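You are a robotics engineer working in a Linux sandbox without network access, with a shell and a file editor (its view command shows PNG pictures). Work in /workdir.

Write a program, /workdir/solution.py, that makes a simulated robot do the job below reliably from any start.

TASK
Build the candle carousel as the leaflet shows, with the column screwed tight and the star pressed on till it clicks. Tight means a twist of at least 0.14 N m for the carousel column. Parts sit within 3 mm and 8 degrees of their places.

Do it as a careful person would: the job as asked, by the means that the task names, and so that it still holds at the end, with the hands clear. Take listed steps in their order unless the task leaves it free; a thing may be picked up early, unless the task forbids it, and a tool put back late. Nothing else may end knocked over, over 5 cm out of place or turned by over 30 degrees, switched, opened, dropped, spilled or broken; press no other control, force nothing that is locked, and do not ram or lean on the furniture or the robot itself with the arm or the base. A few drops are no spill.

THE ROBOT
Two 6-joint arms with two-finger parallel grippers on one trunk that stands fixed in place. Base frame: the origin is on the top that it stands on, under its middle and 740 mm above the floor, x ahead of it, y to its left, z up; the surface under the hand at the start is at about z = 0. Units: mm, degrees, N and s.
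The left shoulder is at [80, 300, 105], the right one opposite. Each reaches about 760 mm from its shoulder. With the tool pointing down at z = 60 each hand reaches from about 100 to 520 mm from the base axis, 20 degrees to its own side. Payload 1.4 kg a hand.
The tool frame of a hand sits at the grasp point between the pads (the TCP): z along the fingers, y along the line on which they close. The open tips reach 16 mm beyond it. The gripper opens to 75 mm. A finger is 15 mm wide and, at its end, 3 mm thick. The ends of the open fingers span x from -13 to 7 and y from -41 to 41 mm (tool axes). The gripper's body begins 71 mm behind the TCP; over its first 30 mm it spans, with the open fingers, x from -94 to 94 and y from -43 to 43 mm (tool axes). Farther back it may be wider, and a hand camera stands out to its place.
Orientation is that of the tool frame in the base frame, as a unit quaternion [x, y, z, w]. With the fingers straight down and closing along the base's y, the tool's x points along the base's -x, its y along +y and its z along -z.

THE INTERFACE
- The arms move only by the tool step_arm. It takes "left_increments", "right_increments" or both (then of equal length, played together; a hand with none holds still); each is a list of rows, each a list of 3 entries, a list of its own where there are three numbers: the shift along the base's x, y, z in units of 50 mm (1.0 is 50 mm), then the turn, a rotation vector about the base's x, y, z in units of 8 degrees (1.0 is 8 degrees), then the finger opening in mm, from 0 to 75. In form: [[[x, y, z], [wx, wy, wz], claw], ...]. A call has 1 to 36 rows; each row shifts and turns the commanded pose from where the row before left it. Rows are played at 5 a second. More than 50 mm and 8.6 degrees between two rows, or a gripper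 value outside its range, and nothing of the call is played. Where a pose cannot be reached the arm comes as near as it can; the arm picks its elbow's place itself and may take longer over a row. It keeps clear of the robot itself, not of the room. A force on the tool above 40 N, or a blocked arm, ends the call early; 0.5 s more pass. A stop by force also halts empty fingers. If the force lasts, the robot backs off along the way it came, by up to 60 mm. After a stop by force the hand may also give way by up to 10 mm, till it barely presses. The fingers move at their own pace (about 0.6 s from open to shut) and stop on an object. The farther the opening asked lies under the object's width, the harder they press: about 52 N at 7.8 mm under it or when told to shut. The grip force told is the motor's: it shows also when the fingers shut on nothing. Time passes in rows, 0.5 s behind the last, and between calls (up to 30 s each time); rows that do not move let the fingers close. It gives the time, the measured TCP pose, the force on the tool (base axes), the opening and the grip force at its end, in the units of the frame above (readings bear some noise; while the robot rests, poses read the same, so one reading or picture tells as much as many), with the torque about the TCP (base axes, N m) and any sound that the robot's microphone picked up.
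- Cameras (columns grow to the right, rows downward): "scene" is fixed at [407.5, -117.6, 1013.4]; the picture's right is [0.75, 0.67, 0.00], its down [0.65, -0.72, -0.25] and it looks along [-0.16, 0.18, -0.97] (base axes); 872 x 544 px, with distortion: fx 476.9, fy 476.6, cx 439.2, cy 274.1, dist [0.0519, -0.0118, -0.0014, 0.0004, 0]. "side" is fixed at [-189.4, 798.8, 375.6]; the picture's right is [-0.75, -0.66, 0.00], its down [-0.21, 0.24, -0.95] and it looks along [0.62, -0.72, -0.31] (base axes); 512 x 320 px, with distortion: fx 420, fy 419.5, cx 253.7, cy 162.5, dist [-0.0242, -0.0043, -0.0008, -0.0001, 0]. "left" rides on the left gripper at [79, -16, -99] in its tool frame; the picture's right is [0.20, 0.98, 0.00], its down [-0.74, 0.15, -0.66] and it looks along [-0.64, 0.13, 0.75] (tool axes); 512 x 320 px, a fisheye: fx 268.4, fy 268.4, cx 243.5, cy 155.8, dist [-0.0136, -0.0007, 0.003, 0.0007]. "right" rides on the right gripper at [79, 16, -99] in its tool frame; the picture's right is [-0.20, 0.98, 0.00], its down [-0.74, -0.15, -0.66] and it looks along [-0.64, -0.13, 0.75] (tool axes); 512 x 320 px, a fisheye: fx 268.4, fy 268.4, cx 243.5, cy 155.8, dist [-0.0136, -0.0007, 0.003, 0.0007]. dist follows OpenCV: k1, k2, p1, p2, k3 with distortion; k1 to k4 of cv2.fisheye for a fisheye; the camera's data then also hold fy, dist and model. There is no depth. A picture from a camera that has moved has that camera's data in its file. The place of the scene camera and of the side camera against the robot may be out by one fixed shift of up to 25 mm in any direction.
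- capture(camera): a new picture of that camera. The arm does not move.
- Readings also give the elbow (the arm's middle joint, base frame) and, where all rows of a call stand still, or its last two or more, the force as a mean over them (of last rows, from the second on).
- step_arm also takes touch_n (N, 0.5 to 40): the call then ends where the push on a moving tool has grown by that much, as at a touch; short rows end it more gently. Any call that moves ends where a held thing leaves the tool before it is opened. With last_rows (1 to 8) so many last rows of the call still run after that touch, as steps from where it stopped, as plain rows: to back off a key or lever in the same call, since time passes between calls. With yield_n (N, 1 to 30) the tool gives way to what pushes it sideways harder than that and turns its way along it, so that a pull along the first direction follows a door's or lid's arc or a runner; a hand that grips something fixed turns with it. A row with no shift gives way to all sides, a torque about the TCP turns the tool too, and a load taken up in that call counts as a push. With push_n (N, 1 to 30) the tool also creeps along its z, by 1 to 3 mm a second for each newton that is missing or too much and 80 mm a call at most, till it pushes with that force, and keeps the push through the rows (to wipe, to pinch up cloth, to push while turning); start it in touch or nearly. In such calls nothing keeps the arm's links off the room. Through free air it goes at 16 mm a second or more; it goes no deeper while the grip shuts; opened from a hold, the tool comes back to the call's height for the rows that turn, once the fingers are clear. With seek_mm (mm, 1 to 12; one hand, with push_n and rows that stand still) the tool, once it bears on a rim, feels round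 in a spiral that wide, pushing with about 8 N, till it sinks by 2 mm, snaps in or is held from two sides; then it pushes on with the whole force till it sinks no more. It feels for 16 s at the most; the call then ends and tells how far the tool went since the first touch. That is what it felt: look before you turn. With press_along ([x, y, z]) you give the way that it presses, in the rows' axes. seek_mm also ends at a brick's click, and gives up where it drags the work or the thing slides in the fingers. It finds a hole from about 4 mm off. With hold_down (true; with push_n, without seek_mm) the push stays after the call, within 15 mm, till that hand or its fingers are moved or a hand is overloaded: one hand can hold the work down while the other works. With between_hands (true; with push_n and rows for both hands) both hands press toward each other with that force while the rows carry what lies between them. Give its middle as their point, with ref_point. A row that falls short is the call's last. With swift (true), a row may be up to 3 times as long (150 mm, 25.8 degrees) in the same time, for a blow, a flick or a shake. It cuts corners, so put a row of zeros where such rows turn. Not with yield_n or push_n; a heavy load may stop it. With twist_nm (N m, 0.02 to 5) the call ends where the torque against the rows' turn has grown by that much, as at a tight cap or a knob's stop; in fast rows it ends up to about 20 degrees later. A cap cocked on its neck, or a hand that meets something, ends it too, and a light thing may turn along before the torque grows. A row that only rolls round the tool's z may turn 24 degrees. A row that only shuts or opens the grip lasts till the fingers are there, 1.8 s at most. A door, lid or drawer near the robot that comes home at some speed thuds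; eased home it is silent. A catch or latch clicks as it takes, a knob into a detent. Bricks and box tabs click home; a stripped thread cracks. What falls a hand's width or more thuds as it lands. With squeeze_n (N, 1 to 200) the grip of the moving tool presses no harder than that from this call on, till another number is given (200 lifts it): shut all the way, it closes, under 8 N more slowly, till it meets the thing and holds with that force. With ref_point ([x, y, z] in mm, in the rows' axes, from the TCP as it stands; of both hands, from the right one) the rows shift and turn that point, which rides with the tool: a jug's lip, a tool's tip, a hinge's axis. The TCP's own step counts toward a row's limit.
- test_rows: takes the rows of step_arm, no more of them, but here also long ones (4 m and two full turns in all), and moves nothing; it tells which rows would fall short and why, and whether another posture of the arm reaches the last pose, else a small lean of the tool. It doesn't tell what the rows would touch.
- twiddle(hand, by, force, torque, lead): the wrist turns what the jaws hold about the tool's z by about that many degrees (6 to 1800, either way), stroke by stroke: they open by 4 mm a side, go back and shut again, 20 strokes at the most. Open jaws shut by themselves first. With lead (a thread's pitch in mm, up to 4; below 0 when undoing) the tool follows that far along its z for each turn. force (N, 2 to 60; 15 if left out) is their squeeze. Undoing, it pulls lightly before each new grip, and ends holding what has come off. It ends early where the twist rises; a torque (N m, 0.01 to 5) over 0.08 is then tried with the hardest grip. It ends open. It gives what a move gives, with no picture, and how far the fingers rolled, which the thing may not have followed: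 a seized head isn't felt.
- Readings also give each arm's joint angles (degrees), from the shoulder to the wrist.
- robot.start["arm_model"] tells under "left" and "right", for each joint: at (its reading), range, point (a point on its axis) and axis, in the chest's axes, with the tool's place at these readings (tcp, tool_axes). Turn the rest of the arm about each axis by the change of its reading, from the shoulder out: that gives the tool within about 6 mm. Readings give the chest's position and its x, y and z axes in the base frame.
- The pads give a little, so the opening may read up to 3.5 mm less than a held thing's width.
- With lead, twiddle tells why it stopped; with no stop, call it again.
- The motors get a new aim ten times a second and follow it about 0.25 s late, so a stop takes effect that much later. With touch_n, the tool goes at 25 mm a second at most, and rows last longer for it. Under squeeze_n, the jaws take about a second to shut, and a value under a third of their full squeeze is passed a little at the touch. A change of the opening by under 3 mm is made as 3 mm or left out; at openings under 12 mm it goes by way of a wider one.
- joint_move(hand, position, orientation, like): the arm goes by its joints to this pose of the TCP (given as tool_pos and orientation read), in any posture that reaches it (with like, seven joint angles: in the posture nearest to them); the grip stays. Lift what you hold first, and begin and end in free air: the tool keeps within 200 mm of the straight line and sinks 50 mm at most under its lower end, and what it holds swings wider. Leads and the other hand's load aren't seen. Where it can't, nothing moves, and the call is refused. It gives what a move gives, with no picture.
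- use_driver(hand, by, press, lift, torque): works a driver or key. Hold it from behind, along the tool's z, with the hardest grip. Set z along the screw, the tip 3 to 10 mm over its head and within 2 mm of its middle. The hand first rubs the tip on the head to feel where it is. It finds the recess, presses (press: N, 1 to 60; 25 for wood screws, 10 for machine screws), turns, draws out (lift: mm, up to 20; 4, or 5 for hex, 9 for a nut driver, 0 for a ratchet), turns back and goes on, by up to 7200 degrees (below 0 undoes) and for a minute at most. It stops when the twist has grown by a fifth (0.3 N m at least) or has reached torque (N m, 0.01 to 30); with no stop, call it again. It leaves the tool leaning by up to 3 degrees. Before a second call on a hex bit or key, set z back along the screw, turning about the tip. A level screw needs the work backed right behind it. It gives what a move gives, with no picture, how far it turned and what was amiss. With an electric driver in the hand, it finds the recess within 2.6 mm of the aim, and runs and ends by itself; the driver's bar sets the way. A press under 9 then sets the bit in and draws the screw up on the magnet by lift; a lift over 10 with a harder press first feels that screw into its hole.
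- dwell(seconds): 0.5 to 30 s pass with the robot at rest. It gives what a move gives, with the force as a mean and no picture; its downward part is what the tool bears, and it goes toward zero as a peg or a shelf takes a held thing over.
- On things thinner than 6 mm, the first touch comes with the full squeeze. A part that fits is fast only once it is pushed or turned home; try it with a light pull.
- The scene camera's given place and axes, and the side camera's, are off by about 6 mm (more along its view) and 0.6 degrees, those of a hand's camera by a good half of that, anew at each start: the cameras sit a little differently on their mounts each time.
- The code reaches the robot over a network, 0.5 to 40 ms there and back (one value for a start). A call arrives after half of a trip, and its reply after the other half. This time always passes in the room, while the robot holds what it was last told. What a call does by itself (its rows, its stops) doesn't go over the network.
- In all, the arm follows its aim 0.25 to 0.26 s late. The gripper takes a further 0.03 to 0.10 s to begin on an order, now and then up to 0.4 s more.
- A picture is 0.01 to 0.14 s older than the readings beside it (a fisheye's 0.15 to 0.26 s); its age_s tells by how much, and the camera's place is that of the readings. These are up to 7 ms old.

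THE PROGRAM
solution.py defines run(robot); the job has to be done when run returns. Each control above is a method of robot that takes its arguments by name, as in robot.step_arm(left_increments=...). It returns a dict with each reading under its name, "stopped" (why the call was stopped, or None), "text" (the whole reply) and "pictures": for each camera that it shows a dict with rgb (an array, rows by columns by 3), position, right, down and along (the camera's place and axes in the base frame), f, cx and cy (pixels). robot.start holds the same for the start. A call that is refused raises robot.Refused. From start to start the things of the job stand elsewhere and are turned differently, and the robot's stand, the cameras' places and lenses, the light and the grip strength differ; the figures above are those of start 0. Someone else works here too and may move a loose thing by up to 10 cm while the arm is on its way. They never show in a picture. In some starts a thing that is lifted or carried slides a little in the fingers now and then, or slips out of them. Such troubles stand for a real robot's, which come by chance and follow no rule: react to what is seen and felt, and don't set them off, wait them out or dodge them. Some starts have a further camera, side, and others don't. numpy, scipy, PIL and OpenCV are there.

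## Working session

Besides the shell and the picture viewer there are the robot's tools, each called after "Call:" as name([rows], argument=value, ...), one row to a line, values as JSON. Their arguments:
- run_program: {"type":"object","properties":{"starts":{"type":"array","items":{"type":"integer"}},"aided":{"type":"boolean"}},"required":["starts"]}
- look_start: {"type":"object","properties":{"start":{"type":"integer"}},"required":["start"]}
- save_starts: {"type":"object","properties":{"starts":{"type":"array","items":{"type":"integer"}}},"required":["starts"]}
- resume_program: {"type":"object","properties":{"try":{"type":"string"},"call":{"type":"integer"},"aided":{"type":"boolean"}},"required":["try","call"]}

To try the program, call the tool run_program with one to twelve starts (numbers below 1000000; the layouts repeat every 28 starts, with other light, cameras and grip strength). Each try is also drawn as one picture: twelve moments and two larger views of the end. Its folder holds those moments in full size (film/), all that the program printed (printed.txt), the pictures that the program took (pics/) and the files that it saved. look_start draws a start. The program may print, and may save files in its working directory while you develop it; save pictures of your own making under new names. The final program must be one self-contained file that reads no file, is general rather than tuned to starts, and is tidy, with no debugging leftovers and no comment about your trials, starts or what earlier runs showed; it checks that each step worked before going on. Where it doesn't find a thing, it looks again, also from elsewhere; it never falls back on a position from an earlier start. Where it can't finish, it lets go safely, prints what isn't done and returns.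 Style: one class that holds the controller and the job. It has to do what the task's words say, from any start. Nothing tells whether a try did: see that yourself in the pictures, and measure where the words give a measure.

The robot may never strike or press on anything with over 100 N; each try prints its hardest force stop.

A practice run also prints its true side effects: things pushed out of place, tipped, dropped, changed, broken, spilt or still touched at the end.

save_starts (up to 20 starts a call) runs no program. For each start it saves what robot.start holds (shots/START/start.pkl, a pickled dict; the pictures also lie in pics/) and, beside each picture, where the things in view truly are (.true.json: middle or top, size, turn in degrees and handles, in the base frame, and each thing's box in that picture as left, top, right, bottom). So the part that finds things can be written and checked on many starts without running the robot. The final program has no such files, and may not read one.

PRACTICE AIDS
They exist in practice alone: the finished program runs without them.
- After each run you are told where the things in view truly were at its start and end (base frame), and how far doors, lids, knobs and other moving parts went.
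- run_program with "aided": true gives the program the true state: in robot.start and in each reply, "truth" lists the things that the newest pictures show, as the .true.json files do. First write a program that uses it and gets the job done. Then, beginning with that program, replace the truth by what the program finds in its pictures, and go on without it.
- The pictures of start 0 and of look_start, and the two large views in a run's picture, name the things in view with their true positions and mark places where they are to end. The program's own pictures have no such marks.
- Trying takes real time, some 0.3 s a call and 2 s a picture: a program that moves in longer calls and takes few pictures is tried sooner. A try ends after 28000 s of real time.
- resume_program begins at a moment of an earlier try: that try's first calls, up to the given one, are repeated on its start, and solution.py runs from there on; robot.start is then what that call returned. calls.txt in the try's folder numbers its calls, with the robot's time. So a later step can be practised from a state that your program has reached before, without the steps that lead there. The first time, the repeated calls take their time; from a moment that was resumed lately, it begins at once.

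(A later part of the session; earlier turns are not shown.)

```bash
cd /workdir && cat src/e_find.py
```

```text
    # ------------------------------------------------------------ finding things

    def calibrate_eye(self, hand):
        """Finds how a camera sits on its hand from the edges of the fingers."""
        for opening in (28, 75):
            self.grip(hand, opening)
            view = self.view(hand.eye)
            shifts = grid(*[np.arange(-10, 10.1, 1.0)] * 3, [0], [0], [0])
            ratings = self.scan(view, hand, self.pose(hand), shifts) - 2e-4 * norm(shifts) ** 2
            start = np.zeros(len(self.covariance))
            start[hand.eye.slots[:3]] = -shifts[ratings.argmax(), :3] @ self.pose(hand)[:3, :3]
            fit = self.refine([view], [hand], start, 3.0, 8)
            if fit.scores[hand.name] > 0.3:
                self.accept(fit)

    def beyond_mat(self, points):
        """How far points lie outside the mat's outline."""
        return (abs(carry(inv(self.pose(self.mat)), points)[..., :2]) - (400, 150)).max(-1)

    def leeway(self, thing):
        """How freely a thing can be raised and tilted where it is: most on the mat's edge."""
        T, body = self.pose(thing), thing.kind.body
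        if thing.parent:
            return np.array([1, 2, 2])
        if thing in (self.mat, self.leaflet):
            return np.array([0.02, 0.02, 0.02])
        beyond = self.beyond_mat(carry(T, body.skin))
        if beyond.min() < 6 and beyond.max() > -6 and self.beyond_mat(carry(T, body.middle)) > -14:
            return np.array([3, 14, 14])
        return np.array([0.3, 0.5, 0.5] if T[2, 2] > 0.9 else [1, 5, 5])

    def lay(self, thing, T, doubt=8):
        """Takes a thing as lying free, somewhere about a pose."""
        self.attach(thing, None, T)
        self.loosen(thing, (doubt, doubt, *self.leeway(thing), 12), carry(T, thing.kind.body.middle), afresh=True)

    def look(self, hands, *wanted):
        """Looks at some things and finds them again if they have shifted; fails if one isn't there."""
        views = [self.view(hand.eye) for hand in hands]
        for thing in self.observe(views, *wanted):
            if not self.recover(views, thing):
                thing.lost = True
                raise RuntimeError(f"the {thing.name} is not where it was")

    def recover(self, views, thing, doubt=12):
        """Looks for a thing close to its believed pose: slid in the fingers, turned on its seat or shifted."""
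        covariance = self.covariance.copy()
        if thing.parent in self.hands:
            self.loosen(thing, (3, 0.3, 3, 1, 6, 3), PAD)
            fit = self.regain(views, thing, (6, 1, 6, 1, 12, 5), carry(inv(thing.local), PAD), self.pose(thing.parent)[:3, :3])
        elif thing.parent:
            self.loosen(thing, (1, 1, 1, 1, 1, 8))
            fit = self.regain(views, thing, (4, 4, 3, 2, 2, 12), np.zeros(3))
        else:
            self.loosen(thing, (4, 4, *self.leeway(thing) / 3, 3))
            fit = self.regain(views, thing, (doubt, doubt, *self.leeway(thing), 8), thing.kind.body.middle)
        if fit.scores[thing.name] < FAINT:
            self.covariance = covariance
            return False
        self.accept(fit)
        return True

    def unexplained(self, view, thing):
        """The pixels that no other known thing covers."""
        free, camera = view.open.astype(np.uint8), inv(self.pose(view.eye))
        for other in self.things:
            local = carry(camera @ self.pose(other), other.kind.body.skin)
            local = local[local[:, 2] > 0.3 * norm(local)]
            if len(local) and self.mat not in (thing, other) and not other.lost and not self.rides_on(other, thing):
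                cv2.fillConvexPoly(free, cv2.convexHull(project(view.picture, local).round().astype(np.int32)), 0)
        return cv2.erode(free, np.ones((5, 5))) > 0

    def probes(self, thing, rest):
        """Points just inside a resting thing and what rides on it, and just round it: colour, points and weight."""
        dice, body = np.random.default_rng(0), thing.kind.body
        count, riders = int(np.clip(body.radius, 40, 200)), [other for other in self.things if self.rides_on(other, thing)]
        skin = carry(rest, body.skin)
        walls, halo = ConvexHull(skin[:, :2]).equations, dice.choice(skin, count)
        gaps = dice.uniform(3, 3 + body.radius / 4, (count, 1))
        halo[:, :2] *= ((gaps - walls[:, 2]) / np.maximum(halo[:, :2] @ walls[:, :2].T, 1e-6)).min(1, keepdims=True)
        probes = [(thing.kind.paint, halo, -0.5)]
        for rider in riders:
            body = rider.kind.body
            points = dice.choice(body.skin, count)
            points += unit(body.middle - points) * dice.uniform(1, 1 + body.radius / 8, (count, 1))
            probes.append((rider.kind.paint, carry(rest @ inv(self.pose(thing)) @ self.pose(rider), points), 1 / len(riders)))
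        return probes

    def patches(self, view, thing):
        """The poses on the table at which a thing fills its colour best, with ratings."""
        kind, camera, free = thing.kind, inv(self.pose(view.eye)), self.unexplained(view, thing)
        colours = {name: np.where(free, paint, 0.4) for name, paint in paints(view.picture["rgb"]).items()}
        coloured = cv2.dilate(colours[kind.paint], np.ones((5, 5))) > 0.45
        step, turns = max(kind.body.radius / 25, 3), np.arange(0, 360, 15 if kind.period == 15 else 7.5)
        spots = grid(np.arange(100, 680, step), np.arange(-680, 681, step), [0])
        spots[:, 2] = 7.5 if thing is self.mat else 8 * (self.beyond_mat(spots) < 0)
        if thing is self.leaflet:
            spots, turns = spots[self.beyond_mat(spots) > 50], turns[abs(turns - 270) < 50]
        elif thing is not self.mat and view.eye is not self.scene:
            spots = spots[norm(carry(camera, spots)) < 560]
        found = []
        for tilt in kind.rests:
            rest = turn(tilt, (1, 0, 0)) @ frame(-kind.body.middle)
            rest[2, 3] -= carry(rest, kind.body.skin)[:, 2].min()
            middles, probes = carry(camera, spots + carry(rest, kind.body.middle)), self.probes(thing, rest)
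            likely = spots[(sample(coloured, project(view.picture, middles), False) | (thing is self.leaflet)) & (middles[:, 2] > 0)]
            poses, ratings = [], []
            for T in turn(turns[turns < (360 if tilt else kind.period)]):
                rating = -0.15 * (tilt != kind.rests[0])
                for paint, points, weight in probes:
                    local = likely[:, None] @ camera[:3, :3].T + carry(camera @ T, points)
                    rating += weight * sample(colours[paint], project(view.picture, local.astype(np.float32)), 0.4).mean(1)
                poses.append(frame(likely) @ T @ rest)
                ratings.append(rating)
            poses, ratings = np.concatenate(poses), np.concatenate(ratings)
            marks = carry(poses, kind.body.middle + np.diag((0, 0, 20))[1:]).reshape(-1, 6)
            found += [(ratings[i], poses[i]) for i in peaks(ratings, marks, 30, max(3 * step, 18)) if ratings[i] > 0.2]
        return found

    def sightings(self, view, thing):
        """The few patches of a thing's colour whose edges look most like it."""
        screens, reach = self.screens(view, np.zeros(len(self.covariance))), max(thing.kind.body.radius / 15, 3)
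        changes = np.random.default_rng(0).normal(size=(4000, 6)) * (reach, reach, 1, 3, 3, 4)
        return sorted(self.patches(view, thing), key=lambda patch: -patch[0] - 1.5 * self.scan(
            view, thing, patch[1], changes, carry(patch[1], thing.kind.body.middle), screens).max())[:5]

    def hunt(self, view, thing):
        """Searches a picture for a thing anywhere on the table; tells whether it is there."""
        before, finds = (thing.parent, thing.local, self.covariance.copy()), []
        last = carry(self.pose(thing), thing.kind.body.middle)
        for rating, T in self.sightings(view, thing):
            self.lay(thing, T, 40)
            reach = max(thing.kind.body.radius / 15, 3)
            fit = self.regain([view], thing, (reach, reach, *self.leeway(thing), 5), thing.kind.body.middle)
            expected = norm(carry(T, thing.kind.body.middle) - last) < 20
            if fit.scores[thing.name] > CLEAR and fit.counts[thing.name] > min(thing.kind.body.radius, 70):
                finds.append((rating + fit.scores[thing.name] + 0.2 * expected, T, fit))
        thing.parent, thing.local, self.covariance = before
        sure, T, fit = max(finds, key=lambda find: find[0], default=(0, None, None))
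        if sure < 1.05:
            return False
        self.lay(thing, T, 40)
        self.accept(fit)
        thing.lost = False
        return True

    def shadow(self, picture, hand, q):
        """How far each pixel of the scene picture lies from an arm at some angles."""
        centres, radii = self.balls(hand, q)
        local, free = carry(inv(self.pose(self.scene)), centres), np.ones(picture["rgb"].shape[:2], np.uint8)
        for pixel, radius in zip(project(picture, local), (radii + 10) * picture["f"] / local[:, 2]):
            cv2.circle(free, pixel.round().astype(int).tolist(), int(radius), 0, -1)
        return np.minimum(cv2.distanceTransform(free, cv2.DIST_L2, 3), 25)

    def overview(self):
        """The scene camera's view, merged from pictures with the arms folded out of its way."""
        picture = dict(self.robot.start["pictures"]["scene"])
        table = project(picture, carry(inv(self.pose(self.scene)), grid(range(120, 560, 20), range(-540, 541, 20), [10])))
        free = np.zeros(picture["rgb"].shape[:2], np.float32)
        for _ in range(3):
            for hand in self.hands:
                folds = [self.folded(hand, outward) + lean * np.array([0, 1, 0, -1, 0, 0])
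                         for outward, lean in ((15, 0), (-25, 0), (55, 0), (60, 30), (100, 30))]
                self.travel(hand, max(folds, key=lambda q: sample(np.maximum(free, self.shadow(picture, hand, q)), table, 0).sum()))
            rgb = self.robot.capture(camera="scene")["pictures"]["scene"]["rgb"]
            now = np.minimum(*[self.shadow(picture, hand, hand.q) for hand in self.hands])
            share = cv2.GaussianBlur(np.float32((now > free) | (free == 0)), (0, 0), 2)[..., None]
            picture["rgb"], free = np.uint8(picture["rgb"] * (1 - share) + rgb * share), np.maximum(free, now)
            if sample(free, table, 25).min() > 10:
                break
        view = self.view(self.scene, picture)
        view.open = free > 0
        return view

    def glance(self, hand, target):
        """Turns a hand's camera toward a point, staying above all that may stand on the table."""
        bearing = angle(hand.arm.axes[0], np.array([1.0, 0, 0]), target - hand.arm.points[0])
        self.travel(hand, np.array([np.clip(bearing, -70, 70), -25, 100, 86, 90, 0]))

    def haunts(self, thing):
        """Places to look for a thing: where it was, where the scene camera sees its like, and all over."""
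        last = carry(self.pose(thing), thing.kind.body.middle)
        for _ in range(2 * (last[2] > -100)):
            yield carry(self.pose(thing), thing.kind.body.middle)
        view = self.overview()
        if self.hunt(view, thing):
            thing.lost = True
            yield from [carry(self.pose(thing), thing.kind.body.middle)] * 2
        yield from [carry(T, thing.kind.body.middle) for _, T in self.sightings(view, thing)][:3]
        yield from sorted(grid((200, 400), range(-480, 481, 160), [20]), key=lambda place: norm(place - last))

    def find(self, thing, high=False):
        """Gets a good look at a thing with a free hand's camera, wherever it has gone."""
        for attempt, target in enumerate(self.haunts(thing)):
            hand = min((hand for hand in self.hands if not hand.held),
                       key=lambda hand: abs(norm(target - hand.arm.points[0]) - 300 - 150 * (attempt % 2)))
            self.park(self.other(hand))
            hand.opening = 75
            if high or not self.watch(hand, target, (230, 180, 290, 360), (45, 57, 33, 22), without=[thing]):
                self.glance(hand, target)
            views, fixed = [self.view(hand.eye)], thing.parent or not thing.kind.hold
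            amiss = self.observe(views, thing if fixed else self.mat)
            if fixed and (not amiss or self.recover(views, thing, 25)):
                thing.lost = False
                return
            if thing.parent and attempt == 0:
                self.find(thing.parent)
            elif self.hunt(views[0], thing):
                return
        raise RuntimeError(f"the {thing.name} can't be found")

    def calibrate_arm(self, hand):
        """Learns an arm's errors by looking at the dish from several sides."""
        self.park(self.other(hand))
        for distance, elevation, bearing in ((300, 45, 0), (230, 55, 60), (210, 25, -30), (210, 30, 30)):
            centre = self.pose(self.dish)[:3, 3]
            sight = rot(UP * (bearing + 90)) @ (centre - hand.arm.points[0])
            if self.watch(hand, centre, (distance, distance + 40), (elevation, elevation - 12), sight, without=[self.dish]):
                views = [self.view(hand.eye)]
                if self.observe(views, self.dish) and not self.recover(views, self.dish):
                    self.find(self.dish)

    def survey(self):
        """Raises the arms, finds everything on the table and ties the cameras and the arms to it."""
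        for hand in self.hands:
            self.follow(hand, hand.q + np.outer(np.linspace(0.25, 1, 4), (0, -18, 0, 0, 0, 0)))
            self.park(hand)
            self.calibrate_eye(hand)
        view = self.overview()
        for thing in self.things:
            if thing.parent is None:
                self.hunt(view, thing)
        for thing in (self.mat, self.dish):
            if thing.lost:
                self.find(thing, high=True)
        for hand in self.hands:
            self.park(self.other(hand))
            self.glance(hand, self.pose(self.dish)[:3, 3])
            views = [self.view(hand.eye)]
            if self.recover(views, self.dish, 22):
                self.observe(views, self.dish)
        for thing in (self.leaflet, self.column):
            self.find(thing, high=True)
        for hand in self.hands:
            self.calibrate_arm(hand)
```

```bash
cd /workdir && sed -n 1,260p src/f_job.py
```

```text
    # ------------------------------------------------------------ planning

    def grip_costs(self, hand, part, poses, around, lift, mask):
        """The cost of each grip (where the mask is set) on a part at each pose, with the way to and from it."""
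        tools = poses[:, None] @ grips(part.kind)[mask]
        rows = np.stack([tools, tools @ frame(-45 * UP), frame(lift * UP) @ tools], 2)
        costs = np.full((len(poses),) + mask.shape, np.inf)
        costs[:, mask] = self.strain(hand, rows.reshape(-1, 3, 4, 4), around, part.kind.width + 18, low=True).reshape(len(poses), -1)
        return costs

    @staticmethod
    def pair(part, taking, giving):
        """The cheapest grip that serves both for taking a part and for giving it, the part's symmetry allowed."""
        fold = part.kind.period // 15
        alike = giving.min(0).reshape(len(taking), -1, fold).min(1)
        total = taking + np.tile(alike, 24 // fold)
        return total.min(), np.unravel_index(total.argmin(), total.shape)

    def plan(self, part, seat):
        """Chooses a hand and a grip that bring a part to its seat, or else to a stop from where one can."""
        body = part.kind.body
        finger = FINGER_BALLS + (0, part.kind.width / 2 + 9, 0, 0)
        balls = np.vstack([finger, finger * (1, -1, 1, 1), PALM_BALLS])
        fitting = (cKDTree(body.skin).query(carry(grips(part.kind), balls[:, :3]))[0] - balls[:, 3]).min(-1) > 1.5
        here, seats = self.pose(part)[None], self.pose(seat.host) @ seat.poses
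        plans, ends, loose = [], [], not self.entered(part, seat)
        for hand in self.hands:
            around = self.surroundings(hand, [part], self.folded(self.other(hand)))
            taking = self.grip_costs(hand, part, here, around, 30 * loose, fitting)[0]
            giving = self.grip_costs(hand, part, seats, around, seat.above * loose, fitting) + seat.tilt_costs[:, None]
            cost, grip = self.pair(part, taking, giving)
            plans.append((cost, hand, grip, None))
            ends.append((hand, around, taking, giving))
        if loose and min(plan[0] for plan in plans) > 7:
            stops = self.stops(part)
            onward = np.full(len(stops), np.inf)
            for hand, around, _, giving in ends:
                fold = part.kind.period // 15
                useful = np.tile(np.isfinite(giving.min(0)).reshape(len(fitting), -1, fold).any(1), 24 // fold) & fitting
                if useful.any():
                    costs = self.grip_costs(hand, part, stops, around, 30, useful)
                    onward = np.minimum(onward, [self.pair(part, taking, giving)[0] for taking in costs])
            best = np.argsort(onward)[:min(np.isfinite(onward).sum(), 30)]
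            for (hand, around, taking, _), index in product(ends, best):
                if np.isfinite(taking).any():
                    fold = part.kind.period // 15
                    useful = np.tile(np.isfinite(taking).reshape(len(fitting), -1, fold).any(1), 24 // fold) & fitting
                    cost, grip = self.pair(part, taking, self.grip_costs(hand, part, stops[index][None], around, 30, useful))
                    plans.append((onward[index] + cost / 3 + 3, hand, grip, stops[index]))
        cost, hand, grip, stop = min(plans, key=lambda plan: plan[0])
        if not np.isfinite(cost):
            raise RuntimeError(f"no grip brings the {part.name} to its place")
        return hand, grips(part.kind)[grip], stop

    def stops(self, part):
        """Free places on the mat where a part can be put down, upright or lying as it does."""
        body, mat = part.kind.body, self.pose(self.mat)
        dice = np.random.default_rng(1)
        tilts = dice.choice([0] + [part.kind.rests[0]] * 3, 600)
        poses = turn(dice.uniform(0, 360, 600)) @ turn(tilts, (1, 0, 0)) @ frame(-body.middle)
        poses[:, :3, 3] += carry(mat, dice.uniform((-390, -140, 8), (390, 140, 8), (600, 3)))
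        poses[:, 2, 3] += mat[2, 3] + 8 - carry(poses, body.skin)[..., 2].min(1)
        skins = carry(poses, body.skin[::5])
        free = self.surroundings(self.left, [part]).tree.query(skins, distance_upper_bound=40)[0].min(1) > 25
        free &= (abs(carry(inv(mat), skins)[..., :2]) < (385, 135)).all((1, 2))
        free &= norm(poses[:, :2, 3] - self.pose(self.dish)[:2, 3]) > 110
        return poses[free][:70]

    def turned_to_suit(self, hand, poses, lift):
        """Of the poses in which the held part may be put down, the one that suits the arm best."""
        part = hand.held
        poses = (poses[:, None] @ turn(np.arange(0, 360, part.kind.period))).reshape(-1, 4, 4)
        tools = poses @ inv(part.local)
        rows = np.stack([tools, tools @ frame(-40 * UP), frame(lift * UP) @ tools], 1)
        around = self.surroundings(hand, other_at=self.folded(self.other(hand)))
        costs = self.strain(hand, rows, around, part.kind.width + 16, low=True)
        return poses[costs.argmin()] if np.isfinite(costs.min()) else None

    # ------------------------------------------------------------ handling

    def pick(self, hand, part, grip):
        """Takes a part, looking at it on the way in."""
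        self.park(self.other(hand))
        hand.opening = part.kind.width + 18
        self.travel(hand, self.angles(hand, self.pose(part) @ grip @ frame(-45 * UP)))
        views = [self.view(hand.eye)]
        self.recover(views, part, 4)
        if self.observe(views, part) and not self.recover(views, part):
            part.lost = True
            raise RuntimeError(f"the {part.name} is not where it was")
        tools = self.pose(part) @ grip @ frame(-np.outer((4, 25), UP))
        if np.isinf(self.strain(hand, tools[None], self.surroundings(hand, [part]), hand.opening, low=True)[0]):
            raise RuntimeError(f"the {part.name} needs another grip")
        self.slide(hand, self.pose(part) @ grip @ frame(-16 * UP))
        self.look([hand], part)
        self.slide(hand, self.pose(part) @ grip @ frame(-3 * UP), 4)
        self.home_in(hand, part, grip)
        self.grip(hand, 0, squeeze_n=20)
        self.take_over(hand, part)

    def lift(self, hand):
        self.slide(hand, frame(30 * UP) @ self.pose(hand), 5)
        self.check_hold(hand)
        self.look([hand], hand.held)

    def home_in(self, hand, part, grip):
        """Trims the open hand into a grip."""
        weights = np.diag(1 / np.array([1.3, 1.3, 1.1, 2, 2, 2]))
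        for _ in range(3):
            self.trim(hand, self.angles(hand, self.pose(part) @ grip), PAD, weights)
            self.look([hand], part)
            if norm(carry(self.pose(hand), PAD) - carry(self.pose(part) @ grip, PAD)) < 2.2:
                return

    def take_over(self, hand, part):
        """Takes a part as held: the pads have drawn its axis into their middle plane."""
        if not self.between_pads(hand, part):
            raise RuntimeError(f"the {hand.name} has missed the {part.name}")
        hand.held = part
        self.attach(part, hand, self.pose(part))
        axis, origin = part.local[:3, 2], part.local[:3, 3]
        middle = origin + axis * ((PAD - origin) @ axis)
        part.local = frame(middle * (1, 0, 1), swing(axis, unit(axis * (1, 0, 1)))) @ frame(-middle) @ part.local
        self.loosen(part, (1, 0.3, 1, 0.7, 2, 2), PAD, afresh=True)

    @staticmethod
    def between_pads(hand, part):
        return -4.5 < hand.gap - part.kind.width < 3

    def check_hold(self, hand):
        if not self.between_pads(hand, hand.held):
            raise RuntimeError(f"the {hand.held.name} has slipped from the {hand.name}")

    def release(self, hand, host=None):
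        """Opens the fingers and draws them back."""
        part, hand.held = hand.held, None
        self.attach(part, host, self.pose(part))
        self.grip(hand, part.kind.width + 16)
        self.slide(hand, self.pose(hand) @ frame(-40 * UP), 6)

    def put_down(self, hand, stops):
        """Sets the held part down on the mat, at the best of some places."""
        part, stop = hand.held, self.turned_to_suit(hand, stops, 30)
        if stop is None:
            raise RuntimeError(f"no place to put the {part.name} down")
        self.travel(hand, self.angles(hand, frame(30 * UP) @ stop @ inv(part.local)))
        self.look([hand], part)
        self.check_hold(hand)
        self.slide(hand, frame(7 * UP) @ stop @ inv(part.local))
        self.slide(hand, frame(-3 * UP) @ stop @ inv(part.local), 2.5, free=False)
        self.release(hand)
        self.lay(part, self.pose(part))
        self.look([hand], part)

    def place_of(self, part, seat):
        """The pose on a seat that is nearest to a part's."""
        T = self.pose(part)
        places = [unspun(part.kind, place, T) for place in self.pose(seat.host) @ seat.poses]
        return min(places, key=lambda place: norm(place[:3, 3] - T[:3, 3]) - 30 * place[:3, 0] @ T[:3, 0])

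    def aim_of(self, hand, seat, height):
        """The hand's pose that has its part so high over the seat."""
        return self.place_of(hand.held, seat) @ frame(height * UP) @ inv(hand.held.local)

    def offset(self, part, seat):
        """Where a part's foot is against its seat."""
        return (inv(self.place_of(part, seat)) @ self.pose(part))[:3, 3]

    def entered(self, part, seat):
        offset = self.offset(part, seat)
        return offset[2] < seat.entry - 2.5 and norm(offset[:2]) < (2.5 if offset[2] > seat.entry - 5 else 5)

    def line_up(self, hand, seat):
        """Trims the hand till the shoulder alone would lower its part into the seat's mouth."""
        part = hand.held
        for _ in range(14):
            self.loosen(part, (0.3, 0.1, 0.3, 0.15, 0.4, 0.3), PAD)
            self.look(self.hands, seat.host, part)
            self.check_hold(hand)
            goal, mouth = self.angles(hand, self.aim_of(hand, seat, seat.entry - 0.5)), carry(part.local, seat.mouth * UP)
            arc = jacobian(hand.arm, goal, carry(forward(hand.arm, goal)[0], mouth))[:3, 1]
            goal[1] += 7 / arc[2]
            weights = np.eye(6)
            weights[:2, 2] = -arc[:2] / arc[2]
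            weights /= np.array([0.75, 0.75, 2.5, 1.4, 1.4, 2.5])[:, None]
            if not self.trim(hand, goal, mouth, weights, 10):
                return arc[2]
        raise RuntimeError(f"the {part.name} does not come into line")

    def come_over(self, hand, seat):
        """Brings the held part over its seat, and the other hand's camera to the side of it."""
        part = hand.held
        lift, back = grid((20, 0, 45), (70, 45, 20, 0)).T
        for near in (False, True):
            pose = self.turned_to_suit(hand, self.pose(seat.host) @ seat.poses, seat.above)
            if pose is None:
                raise RuntimeError(f"the {part.name} sits badly in the {hand.name}")
            chosen, tool = inv(self.pose(seat.host)) @ pose, pose @ inv(part.local)
            if not near:
                tools = frame(np.outer(seat.above + lift, UP)) @ tool @ frame(-np.outer(back, UP))
                costs = self.strain(hand, tools[:, None], self.surroundings(hand), load=self.load(hand), wish=30)
                self.travel(hand, self.angles(hand, tools[np.argmin(costs - back / 40)]))
                self.check_hold(hand)
                self.look([hand], part)
        self.stand_by(hand, seat, pose)
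        self.travel(hand, self.angles(hand, frame(seat.above * UP) @ self.pose(seat.host) @ chosen @ inv(part.local)))

    def stand_by(self, hand, seat, pose):
        """Lets the other hand watch the seat, across the working hand's line of sight."""
        other, tool = self.other(hand), pose @ inv(hand.held.local)
        way = np.vstack([self.angles(hand, frame(np.outer((seat.above, 0), UP)) @ tool), hand.q])
        target = carry(pose, (max(seat.entry - 20, seat.entry / 2) + seat.mouth) * UP)
        sight = target - (frame(seat.entry * UP) @ tool @ hand.eye.local)[:3, 3]
        other.opening = 75
        self.watch(other, target, (220, 260, 300), (18, 30, 8, 42), sight, way, [seat.host])
        self.jostle()
        self.look(self.hands, self.dish, seat.host)

    def insert(self, hand, seat):
        """Lowers the held part into the mouth of its seat."""
        part = hand.held
        for _ in range(4):
            rate = self.line_up(hand, seat)
            drop = self.offset(part, seat)[2] - seat.entry + 3
            path = list(hand.q + np.outer(np.linspace(0.25, 1, 4), (0, -drop / rate, 0, 0, 0, 0)))
            deeper = [self.angles(hand, self.aim_of(hand, seat, seat.entry - depth)) for depth in (3, 5, 7, 9)]
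            self.follow(hand, path + [path[-1] + q - deeper[0] for q in deeper[1:]], free=False)
            self.jostle(part)
            self.look(self.hands, seat.host, part)
            if self.entered(part, seat):
                return
            self.slide(hand, self.aim_of(hand, seat, seat.entry + 9), 4, free=False)
        raise RuntimeError(f"the {part.name} does not go in")

    def jostle(self, part=None):
        """After a touch, a part may have given in the fingers, and the carousel and its loose parts have shifted."""
        if part:
            self.loosen(part, (0.7, 0.2, 0.7, 0.5, 1.5, 1), PAD)
        self.loosen(self.dish, (0.8, 0.8, 0.05, 0.15, 0.15, 0.7))
        for thing in self.things:
            if self.rides_on(thing.parent, self.column):
                self.loosen(thing, (0.2, 0.2, 0.1, 1, 1, 2))

    def lower(self, hand, seat):
        """Guides a part that has entered down to its seat. A bell takes the yoke round to its proper place."""
        part, before = hand.held, np.inf
        for _ in range(8):
            height = self.offset(part, seat)[2]
            aim = self.aim_of(hand, seat, height - 25 if height > 32 else -3)
            if seat.host is self.yoke:
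                T = self.pose(self.yoke)
                aim = T @ turn(angle(T[:3, 2], T[:3, 0], self.place_of(self.yoke, self.yoke.seat)[:3, 0])) @ inv(T) @ aim
            if np.isfinite(before) and (height < 1.5 or before - 0.5 < height < 6):
                return
            self.slide(hand, aim, 4, free=False)
            self.jostle(part)
            self.look(self.hands, seat.host, part)
            self.check_hold(hand)
            before = height
```

```bash
cd /workdir && sed -n 260,460p src/f_job.py; for f in dev/devhooks.py dev/t_all.py dev/t_sur.py dev/off.py dev/ed.py mk.sh res.sh lg.sh ov.sh; do echo "=== $f"; cat $f; done
```

```text
    def fetch(self, part, seat):
        """Gets a part into a hand that can bring it to its seat."""
        for _ in range(4):
            hand, grip, stop = self.plan(part, seat)
            loose = not self.entered(part, seat)
            self.pick(hand, part, grip)
            if loose:
                self.lift(hand)
            if stop is None:
                return hand
            self.put_down(hand, stop[None])
        raise RuntimeError(f"the {part.name} can't be brought to its place")

    # ------------------------------------------------------------ screwing and pressing

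    def circle(self, hand, column, by, down=0.0, **options):
        """Takes the hand round the column's axis, bearing down a little."""
        T, t = self.pose(column), np.linspace(0, 1, int(abs(by) / 5) + 3)[1:]
        tools = frame(-np.outer(np.minimum(4 * t, 1) * down, UP)) @ T @ turn(by * t) @ inv(T) @ self.pose(hand)
        return self.follow(hand, self.angles(hand, tools), **options)

    def sweep(self, hand, column):
        """How far the hand can go round the column, to the left and to the right."""
        T, turns = self.pose(column), np.arange(-120, 121, 5)
        tools = T @ turn(turns) @ inv(T) @ self.pose(hand)
        costs = self.strain(hand, tools[:, None], self.surroundings(hand, [column]), 45)
        blocked = np.r_[-125, turns[costs > 3.5], 125]
        return blocked[blocked > 0].min() - 5, blocked[blocked < 0].max() + 5

    def regrip(self, hand, column, grip, squeeze):
        """Lets the column go, goes back round it and takes it anew; returns the turn that is then free."""
        self.grip(hand, column.kind.width + 18)
        self.loosen(column, (0.2, 0.2, 0.5, 0.2, 0.2, 0.01))
        self.loosen(self.dish, (1.5, 1.5, 0.05, 0.1, 0.1, 3))
        back, forth = self.sweep(hand, column)
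        self.circle(hand, column, back - max(back - forth - 125, 0) / 2)
        self.look(self.hands, self.dish, column)
        inside_column = inv(self.pose(column)) @ self.pose(hand)
        grip = turn(angle(UP, grip[:3, 1], inside_column[:3, 1])) @ grip
        self.trim(hand, self.angles(hand, self.pose(column) @ grip), PAD, np.diag(1 / np.array([1.5, 1.5, 3, 2, 2, 2])))
        self.grip(hand, 0, squeeze_n=squeeze)
        if not self.between_pads(hand, column):
            raise RuntimeError(f"the column is not in the {hand.name}")
        return min(-self.sweep(hand, column)[1], 125)

    def screw(self, hand, column):
        """Runs the column down its stud with a light grip, then tightens it till the twist is measured."""
        grip, hand.held = inv(column.local), None
        self.attach(column, self.dish, self.pose(column))
        for _ in range(30):
            free = self.regrip(hand, column, grip, 16)
            if column.local[2, 3] < 14.9:
                break
            self.circle(hand, column, -free, 4, free=False)
        for _ in range(6):
            self.grip(hand, 0, squeeze_n=36)
            twists = []
            for _ in range(int(free / 7)):
                self.circle(hand, column, -7, 6, free=False)
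                twists.append(hand.torque[2])
                if len(twists) >= 5 and np.mean(twists[-5:]) > 0.2:
                    hand.held = column
                    self.attach(column, hand, self.pose(column))
                    self.fastened.append(column)
                    return
            free = self.regrip(hand, column, grip, 36)
        raise RuntimeError("the column does not get tight")

    def click(self, hand, star):
        """Presses the star straight down till it clicks."""
        self.grip(hand, 0, squeeze_n=200)
        heard = self.heard
        for force in (10, 18, 27):
            self.play(hand, [inverse(hand.arm, hand.aim)] * 8, push_n=force, press_along=[0, 0, -1])
            if self.heard > heard:
                self.fastened.append(star)
                return
        raise RuntimeError("the star does not click")

    # ------------------------------------------------------------ the job

    def vacant(self, part, host, places):
        """The places on a host that no other thing has taken; only the part's own if it is at one."""
        def at(thing, place):
            return norm((inv(self.pose(host) @ place) @ self.pose(thing))[:2, 3]) < 8 and not thing.lost
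        others = [thing for thing in self.things if thing.kind is part.kind and thing is not part and thing.parent is host]
        places = [place for place in places if not any(at(thing, place) for thing in others)]
        return [place for place in places if at(part, place)] or places

    def seat_of(self, part):
        """A part's seat as the leaflet shows it: the yoke between the cups, the vanes and the star in line with it."""
        def distance(host, place):
            return norm((self.pose(host) @ place)[:3, 3] - self.left.arm.points[0])
        if part is self.column:
            return seat_on(self.dish, frame(18 * UP), 8, tilts=(50, 54, 66))
        if part in self.candles:
            cups = self.vacant(part, self.dish, frame([(x, y, 8) for x, y in CUPS]))
            return seat_on(self.dish, max(cups, key=lambda cup: distance(self.dish, cup)), 18)
        if part in self.bells:
            return seat_on(self.yoke, self.vacant(part, self.yoke, frame([(50, 0, 6.7), (-50, 0, 6.7)])), 11.3, 11)
        if part is self.yoke:
            bar = min(turn((0, 90)), key=lambda T: abs(
                distance(self.column, T @ frame((50, 0, 0))) - distance(self.column, T @ frame((-50, 0, 0)))))
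            return part.seat if part.parent is self.column else seat_on(self.column, frame(100 * UP) @ bar, 78)
        if part is self.star:
            return seat_on(self.column, frame(66 * UP) @ self.yoke.seat.poses, 12, tilts=(-20, 60, 90))
        height = 120 if part is self.collar else 142
        return seat_on(self.column, frame(height * UP), 178 - height)

    def mount(self, part):
        """Brings a part from wherever it is onto its seat, fastens it if it has to be, and lets it go."""
        host = self.seat_of(part).host
        for thing in (self.dish, host):
            if thing.lost:
                self.find(thing)
        hand = part.parent if part.parent in self.hands else None
        if not hand:
            self.find(part)
        seat = part.seat = self.seat_of(part)
        if not self.fault(part):
            return
        hand = hand or self.fetch(part, seat)
        if self.entered(part, seat):
            self.stand_by(hand, seat, self.place_of(part, seat))
        else:
            self.come_over(hand, seat)
            self.insert(hand, seat)
        self.lower(hand, seat)
        if part is self.column:
            self.screw(hand, part)
        if part is self.star:
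            self.click(hand, part)
        self.release(hand, seat.host)
        if part is self.column:
            part.local = unspun(part.kind, part.local, np.eye(4))
            seat.poses[0, 2, 3] = part.local[2, 3]
        self.loosen(part, (1, 1, 1.5, 1, 1, 3 * (part.kind.period > 15) + 0.01), afresh=True)
        self.loosen(self.dish, (2, 2, 0.05, 0.1, 0.1, 4))
        self.jostle()
        self.look(self.hands, seat.host, part)

    def fault(self, part):
        """What is wrong with a part, if anything."""
        if part.lost or not part.seat or part.parent is not part.seat.host or not self.entered(part, part.seat):
            return "is not mounted"
        if part in (self.column, self.star) and part not in self.fastened:
            return "is not fast"
        misfit = inv(self.place_of(part, part.seat)) @ self.pose(part)
        if norm(misfit[:3, 3]) > 2.6 or (abs(rotvec(misfit[:3, :3])) > (6, 6, 4.5)).any():
            return "does not sit true"
        return None

    def back_off(self, put_down):
        """Frees the hands after some trouble. A part that has slipped out may be on its seat or on the table."""
        for hand in self.hands:
            part = hand.held
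            if part and not self.between_pads(hand, part):
                hand.held, part.lost = None, True
                if norm(self.offset(part, part.seat)[:2]) < 6:
                    self.attach(part, part.seat.host, self.place_of(part, part.seat))
                else:
                    self.lay(part, frame((*self.pose(part)[:2, 3], 8)))
            if not hand.held and not hand.opening:
                self.grip(hand, min(hand.gap + 16, 75))
            if hand.held and put_down and not self.entered(part, part.seat):
                self.park(self.other(hand))
                self.put_down(hand, self.stops(part))

    def complete(self, part):
        """Works on a part till it sits as it should, or the attempts are used up."""
        troubles = 0
        while self.fault(part) and part.attempts < 7:
            part.attempts += 1
            try:
                if troubles:
                    self.back_off(troubles % 2 == 0)
                self.mount(part)
            except (RuntimeError, self.robot.Refused) as trouble:
                print(f"{part.name}: {trouble}")
                troubles += 1
        if self.fault(part) == "is not mounted" or any(hand.held for hand in self.hands):
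            raise RuntimeError(f"the {part.name} can't be mounted")

    def build(self):
        self.survey()
        self.candles.sort(key=lambda candle: self.pose(candle)[1, 3])
        begun = []
        for step in ([self.column], self.candles, [self.yoke], self.bells, [self.collar], [self.wheel], [self.star]):
            begun += step
            for part in step + begun:
                self.complete(part)
=== dev/devhooks.py

# ================= development only =================
import os, pickle, time, traceback, sys
np.set_printoptions(precision=2, suppress=True, linewidth=200)
TRUE = {'carousel dish':'dish','carousel column':'column','chime bell':'bell','carousel collar':'collar','bell yoke':'yoke','vane wheel':'wheel','top star':'star','short red candle':'candle','candle rack':'rack','blue prep board':'mat','carousel leaflet':'leaflet'}
class Spy:
    def __init__(s, robot, dev): s.r=robot; s.start=robot.start; s.dev=dev; s.Refused=robot.Refused; s.n=0; s.truth=robot.start.get('truth'); s.time=0
    def __getattr__(s, name):
        f=getattr(s.r,name)
        def call(**kw):
            rep=f(**kw); s.n+=1; s.last=rep; s.time=rep.get('time',s.time)
            if rep.get('truth'): s.truth=rep['truth']
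            if name!='capture':
                odd=[l for l in rep['text'].split('\n') if l and not l.startswith(('time','left_','right_','chest','truth')) and 'allow a turn' not in l]
                if odd or rep['stopped']: s.dev.log('  reply',[l.replace('; the commanded pose is now the measured one','') for l in odd] or rep['stopped'])
            return rep
        return call
class Dev(CarouselBuilder):
    def __init__(s, robot):
        s.f=open('log.txt','w'); s.depth=0; s.shots=0; os.makedirs('ov',exist_ok=True); s.views=None
        super().__init__(Spy(robot,s))
    def log(s,*a):
        print(f'{s.robot.n:4d} {time.process_time():5.0f}',' '*s.depth,*a,file=s.f,flush=True)
    def true(s,*names):
        return [(t['name'].split()[-1],t['centre'],t['yaw'],t['tilt']) for t in s.robot.truth or [] if TRUE.get(t['name']) in names]
    def seed(s, noise=0):
        used=[]
        for t in sorted(s.robot.start['truth'],key=lambda t:t['name']!='blue prep board'):
            if t['name'] not in TRUE or TRUE[t['name']]=='candle': continue
            k=TRUE[t['name']]; R=rot([0,0,t['yaw']])
            if k=='star' or t['tilt']>60: R=R@rot([t['tilt'],0,0])
            T=frame(np.array(t['centre'])-R[:,2]*t['size'][2]/2,R)
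            th=[x for x in s.things if x.kind is KINDS[k] and x.lost][0]; th.lost=False; s.lay(th,T)
    def view(s,eye,picture=None):
        v=super().view(eye,picture); v.n=s.robot.n; return v
    def refine(s,views,nodes,*a,**k):
        fit=super().refine(views,nodes,*a,**k); fit.views=views; fit.nodes=nodes; s.fits.append(fit) if hasattr(s,'fits') else None; return fit
    def draw(s,views,tag=''):
        for v in views:
            z=2; im=cv2.resize(v.picture['rgb'][:,:,::-1],None,fx=z,fy=z,interpolation=cv2.INTER_CUBIC); cam=s.pose(v.eye); sc=s.screens(v,np.zeros(len(s.covariance)))
            for n in s.things+([v.eye.parent] if tag=='f' else []):
                P,_=s.edges(v,cam,n,s.pose(n),sc,4)
                for u in project(v.picture,carry(inv(cam),P)): cv2.circle(im,tuple(np.round(((u+.5)*z-.5)*8).astype(int).tolist()),6,(255,0,255) if n.parent not in s.hands else (0,255,0),-1,cv2.LINE_AA,3)
            cv2.imwrite(f'ov/{v.n:04d}{v.eye.name[0]}.jpg',im if v.eye.name=='scene' else im[::-1,::-1],[1,85])
    def calibrate_eye(s,hand):
        s.fits=[]; super().calibrate_eye(hand); s.draw(s.fits[-1].views,'f')
        s.log('eye',hand.side,np.array([f.scores[hand.name] for f in s.fits]),hand.eye.local[:3,3]-MOUNTS[hand.side][:3,3])
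    def trim(s,hand,goal,point,weights,tries=8):
        e=lambda: weights@jacobian(hand.arm,hand.q,carry(forward(hand.arm,hand.q)[0],point))@(goal-hand.q)
        e0=e(); n=s.robot.n; r=super().trim(hand,goal,point,weights,tries); s.log('trim',e0.round(1),'->',e().round(1) if r else '',s.robot.n-n); return r
    def tell(s,part):
        seat=part.seat; M=inv(s.place_of(part,seat))@s.pose(part); s.log('offset',M[:3,3].round(1),'rot',rotvec(M[:3,:3]).round(1),'F',part.parent.force if part.parent in s.hands else '',s.true(part.name.split()[0])[:2] if part.kind is not KINDS['candle'] else '')
    def snap(s,op,views,*things):
        if not hasattr(s.robot.r,'capture'): return
        os.makedirs('st',exist_ok=True); k=0
        while os.path.exists(name:=f"st/{s.robot.n:04d}_{k}_{op}_{things[-1].name.replace(' ','')}.pkl"): k+=1
        s.dump(name,dict(op=op,views=[(v.eye,v.picture,None if v.open.all() else v.open) for v in views],things=things,truth=s.robot.truth))
    def hunt(s,view,thing):
        s.snap('hunt',[view],thing); s.fits=[]; r=super().hunt(view,thing); s.draw([view])
        s.log('hunt',thing.name,view.eye.name,r,np.array([f.scores[thing.name] for f in s.fits]).reshape(-1,3).max(1),s.where(thing)); return r
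    def where(s,thing):
        T=s.pose(thing); c=carry(T,thing.kind.body.middle); tr=s.true(thing.name.split()[0])
        return f'{c.round()} yaw {np.degrees(np.arctan2(T[1,0],T[0,0])):.0f} tilt {np.degrees(np.arccos(T[2,2])):.0f}'+(f' TRUE {min(tr,key=lambda t:norm(c-t[1]))[1:]}' if tr else '')
    def recover(s,views,thing,doubt=12):
        s.snap('recover',views,thing); s.fits=[]; T=s.pose(thing); r=super().recover(views,thing,doubt); s.draw(views); M=inv(T)@s.pose(thing)
        s.log('recover',thing.name,r,np.array([f.scores[thing.name] for f in s.fits]),int(s.fits[0].counts[thing.name]),'moved',M[:3,3].round(1),rotvec(M[:3,:3]).round(1)); return r
    def observe(s,views,*wanted):
        s.snap('observe',views,*wanted); s.fits=[]; r=super().observe(views,*wanted); f=s.fits[0]; s.draw(views)
        s.log('look',' '.join(f"{n}:{f.scores[n]:.2f}/{int(f.counts[n])}" for n in f.scores if f.counts[n] and (n in [w.name for w in wanted] or f.scores[n]<.4)),f'sur {f.surprise:.0f}',*(['AMISS']+[t.name for t in r] if r else []))
        if wanted[-1].seat and s.offset(wanted[-1],wanted[-1].seat)[:2].__abs__().max()<15 and wanted[-1].parent is not None and len(wanted)>1: s.tell(wanted[-1])
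        return r
    def complete(s,part):
        if s.fault(part): s.checkpoint(part.name.replace(' ','')+f'_{part.attempts}')
        return super().complete(part)
    def plan(s,part,seat):
        h,g,stop=super().plan(part,seat); s.log('plan',part.name,h.side,'tilt',round(np.degrees(np.arccos(-g[2,2]))*np.sign(-g[2,0])),'stop',None if stop is None else (stop[:3,3].round(),stop[:3,2].round(1))); return h,g,stop
    def take_over(s,hand,part):
        try: super().take_over(hand,part)
        finally: s.log('grip',part.name,'gap',hand.gap,'pad in part',carry(inv(part.local),PAD).round(1))
def traced(name):
    f=getattr(Dev,name)
    def g(s,*a,**k):
        s.log('>',name,*[x.name for x in a if hasattr(x,'name')]); s.depth+=1
        try: return f(s,*a,**k)
        except Exception as e:
            if not getattr(e,'told',0): s.log('!!',repr(e)); e.told=1
            raise
        finally: s.depth-=1
    setattr(Dev,name,g)
for n in 'pick put_down come_over insert lower release calibrate_arm screw click mount find overview back_off lift'.split():
    if hasattr(Dev,n): traced(n)
def logged_follow(s,hand,path,extra=0.0,free=True,**k):
    q0=hand.q.copy(); fr=hand.lag.copy()
    try: return CarouselBuilder.follow(s,hand,path,extra,free,**k)
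    finally:
        if getattr(s,'moves',None) is None: s.moves=open('moves.txt','w')
        print(s.robot.n,hand.side[0],len(path),'want',np.array(path[-1])-q0,'miss',hand.q-path[-1],'b',fr[:,0]+fr[:,1]*hand.loads,'f',fr[:,2],'ex',np.max(extra),file=s.moves,flush=True)
Dev.follow=logged_follow
def checkpoint(s,tag,**kw):
    if not hasattr(s.robot.r,'capture'): return
    s.dump(f'state_{tag}.pkl',kw); s.log('CHECKPOINT',tag,'call',s.robot.n)
def dump(s,name,kw):
    names={id(v):k for k,v in KINDS.items()}
    class P(pickle.Pickler):
        def persistent_id(self,o): return names.get(id(o))
    with open(name,'wb') as f: P(f).dump(({k:v for k,v in s.__dict__.items() if k not in('robot','f','moves','fits','views','survey','checkpoint')},kw,s.robot.n))
def restore(robot,path):
    class U(pickle.Unpickler):
        def persistent_load(self,k): return KINDS[k]
    s=Dev.__new__(Dev); d,kw,n=U(open(path,'rb')).load(); s.__dict__.update(d); s.f=open('log.txt','w'); os.makedirs('ov',exist_ok=True); s.robot=Spy(robot,s); s.robot.n=n; s.depth=0
    return s,kw
Dev.checkpoint=checkpoint; Dev.dump=dump
def logged_route(s,hand,goal):
    r=CarouselBuilder.route(s,hand,goal)
    if r is None: s.log('ROUTE',hand.q.round(),goal.round(),s.clearance(hand,np.array([hand.q,goal]),s.surroundings(hand),load=s.load(hand)),s.pose(hand)[:3,3].round(),s.pose(s.other(hand))[:3,3].round())
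    return r
Dev.route=logged_route
=== dev/t_all.py
def run(robot):
    s=Dev(robot)
    try:
        s.build()
        for h in s.hands: s.park(h)
    except Exception:
        s.log(traceback.format_exc())
=== dev/t_sur.py
def run(robot):
    s=Dev(robot)
    try:
        s.survey(); s.checkpoint('survey')
        for t in [s.candles[0],s.yoke,*s.bells,s.collar,s.wheel,s.star]: s.find(t)
    except Exception:
        s.log(traceback.format_exc())
=== dev/off.py
import os; os.environ["OPENBLAS_NUM_THREADS"]="1"
import sys,json,os,glob; sys.path.insert(0,'/workdir')
exec(''.join(open(f).read() for f in sorted(glob.glob('/workdir/src/[a-f]_*.py')))+open('/workdir/dev/devhooks.py').read())
os.chdir('/workdir/tmp')
class Rb: start={}; Refused=Exception
def load(run,tag):
    s,kw=restore(Rb(),glob.glob(f'/workdir/runs/{run}*')[0]+f'/state_{tag}.pkl'); s.f=sys.stdout; return s
def snap(path):
    s,kw=restore(Rb(),path); s.f=sys.stdout; s.robot.truth=kw['truth']; views=[]
    for eye,pic,op in kw['views']:
        v=s.view(eye,pic); views.append(v)
        if op is not None: v.open=op
    return s,views,kw['things']
def snaps(run,pat='*'): return sorted(glob.glob(f'/workdir/runs/{run}*/st/{pat}*'))
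=== dev/ed.py
def sub(f,a,b,n=1):
    import glob
    f=glob.glob('/workdir/src/'+f+'_*.py')[0] if len(f)==1 else f
    s=open(f).read(); assert s.count(a)>=1,(f,a); assert n==0 or s.count(a)==1,(f,a,'many'); open(f,'w').write(s.replace(a,b))
=== mk.sh
#!/bin/bash
cd /workdir; cat src/[a-f]_*.py dev/devhooks.py dev/$1.py > solution.py; python -m py_compile solution.py
=== res.sh
#!/bin/bash
# res.sh RUN STAGE : build a solution that resumes at that checkpoint
cd /workdir; sed "s/RUN/$1/; s/STAGE/$2/g" dev/t_res.py > dev/t_tmp.py; ./mk.sh t_tmp; grep "CHECKPOINT $2 " runs/$1/log.txt
=== lg.sh
#!/bin/bash
# lg.sh RUN : brief log
cd /workdir; grep -v -e ' trim ' -e ' look ' -e ' > ' -e '^    ' runs/$1*/log.txt | sed 's/\.0\([] ,]\)/\1/g; s/  */ /g' | cut -c1-${2:-150}
=== ov.sh
#!/bin/bash
# ov.sh run scale cols n1 n2 ...
cd /workdir; python - "$@" <<'P'
import sys,glob; sys.path.insert(0,'dev')
from sheet import *
r=glob.glob('runs/'+sys.argv[1]+'*')[0]; fs=[f for n in sys.argv[4:] for f in sorted(glob.glob(f'{r}/ov/{int(n):04d}*.jpg'))]
sheet([cv2.imread(f) for f in fs],'tmp/a.png',int(sys.argv[3]),float(sys.argv[2]),[f[-9:-4] for f in fs])
P
```

```bash
cd /workdir && cat dev/bench.py dev/t_res.py; time python dev/bench.py 2>&1 | tail -40
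```

```text
exec(open('/workdir/dev/off.py').read())
import re
def truth_of(st):
    b=open('/workdir/all_truth.txt').read().split('-- ')[1:][st%28]; T=[]
    for l in b.strip().split('\n')[1:]:
        m=re.match(r'\s*(.*?) (\[.*?\]) (\[.*?\]) (\S+) (\S+)',l); T.append(dict(name=m[1],centre=eval(m[2]),size=eval(m[3]),yaw=float(m[4]),tilt=float(m[5])))
    return T
def scene_case(tag):
    st=int(tag.split('start')[1])
    if os.path.exists(f'/workdir/runs/{tag}/data.pkl'):
        d=pickle.load(open(f'/workdir/runs/{tag}/data.pkl','rb')); s=Dev(Record(start=d['start'],Refused=Exception))
        pics=[v['picture'] for v in d['views'][:2]]
        free=[np.minimum(*[s.shadow(pics[0],h,q) for h,q in zip(s.hands,v['q'])]) for v in d['views'][:2]]
        w=cv2.GaussianBlur((free[1]>free[0]).astype(np.float32),(0,0),2)[...,None]
        v=s.view(s.scene,dict(pics[0],rgb=(pics[0]['rgb']*(1-w)+pics[1]['rgb']*w).astype(np.uint8))); v.open=np.max(free,0)>0
    else: s,(v,),_=snap(snaps(tag,'*hunt_mat')[0])
    s.robot.truth=truth_of(st); s.f=open(f'/workdir/tmp/b_{st}.txt','w'); v.n=st
    return s,v
def errors(s,th,e0=0):
    T=s.pose(th); c=carry(T,th.kind.body.middle); k=th.name.split()[0]
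    tr=min([t for t in s.robot.truth if TRUE.get(t['name'])==k],key=lambda t:norm(c[:2]-e0-t['centre'][:2]))
    ey=wrap(np.degrees(np.arctan2(T[1,0],T[0,0]))-tr['yaw'],th.kind.period if T[2,2]>.7 else 360) if th.kind.period>15 else 0
    return c[:2]-e0-tr['centre'][:2],ey,np.degrees(np.arccos(T[2,2]))-tr['tilt']
CASES=sorted({os.path.basename(os.path.dirname(f)) for f in glob.glob('/workdir/runs/*/data.pkl')}|{f.split('/')[3] for f in snaps('0','*hunt_mat')})
def one(tag):
    t0=time.time(); s,v=scene_case(tag); out=[]; e0=0
    for th in s.things:
        if th.parent: continue
        ok=s.hunt(v,th); k=th.name
        if not ok:
            cam=s.pose(s.scene); tr=[t for t in s.robot.truth if TRUE.get(t['name'])==k.split()[0]]
            hid=any(not sample(v.open,project(v.picture,carry(inv(cam),np.array(t['centre'])+np.r_[e0+np.zeros(2),0])),False) for t in tr)
            out.append(f'({k} hidden)' if hid and k not in('mat','leaflet') else f'{k} MISSED'); continue
        e,ey,et=errors(s,th,e0)
        if k=='mat': e0=e
        if norm(e)>(45 if k=='mat' else 24) or abs(ey)>8 or abs(et)>12: out.append(f'{k} WRONG(e{norm(e):.0f} y{ey:.0f} t{et:.0f})')
    return ' '.join([tag,*out,f'{time.time()-t0:.0f}s'])
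if __name__=='__main__':
    from multiprocessing import Pool
    cv2.setNumThreads(1)
    with Pool(2) as p:
        for r in p.imap(one,[c for c in CASES if not sys.argv[1:] or any(a in c for a in sys.argv[1:])]): print(r,flush=True)
def run(robot):
    s,kw=restore(robot,'/workdir/runs/RUN/state_STAGE.pkl'); s.survey=lambda:None
    try:
        s.build()
        for h in s.hands: s.park(h)
    except Exception:
        s.log(traceback.format_exc())
020_start31 (bell 2 hidden) 29s
020_start37 leaflet WRONG(e27 y1 t0) 32s
020_start39 leaflet WRONG(e31 y-0 t0) yoke WRONG(e6 y-0 t-90) 31s
021_start28 mat WRONG(e107 y1 t0) dish WRONG(e112 y1 t0) leaflet WRONG(e111 y1 t0) rack WRONG(e112 y1 t0) wheel WRONG(e110 y2 t0) yoke WRONG(e112 y1 t0) column WRONG(e428 y0 t0) star WRONG(e648 y-111 t-0) bell WRONG(e115 y0 t0) bell 2 WRONG(e119 y0 t1) collar WRONG(e112 y0 t0) 31s
021_start36 bell 2 WRONG(e128 y0 t98) 30s
021_start41 leaflet WRONG(e35 y1 t0) 26s
021_start47 leaflet WRONG(e29 y1 t0) 24s
021_start49 bell 2 WRONG(e10 y0 t94) 26s
021_start53 leaflet WRONG(e28 y-1 t0) 24s
021_start59 bell 2 MISSED 25s
025_start28 leaflet WRONG(e29 y1 t0) column WRONG(e539 y0 t0) star WRONG(e509 y45 t-100) 27s
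025_start29 bell 2 WRONG(e93 y0 t100) 23s
025_start30 leaflet WRONG(e34 y-0 t0) 28s
025_start32 leaflet WRONG(e30 y-0 t0) 27s
025_start35 bell WRONG(e2 y0 t14) 30s
025_start39 leaflet WRONG(e30 y-0 t0) yoke WRONG(e4 y-0 t-90) 28s
025_start46 bell 2 WRONG(e4 y0 t98) 30s
025_start49 27s
real	4m11.975s
user	8m7.707s
sys	0m8.086s
```

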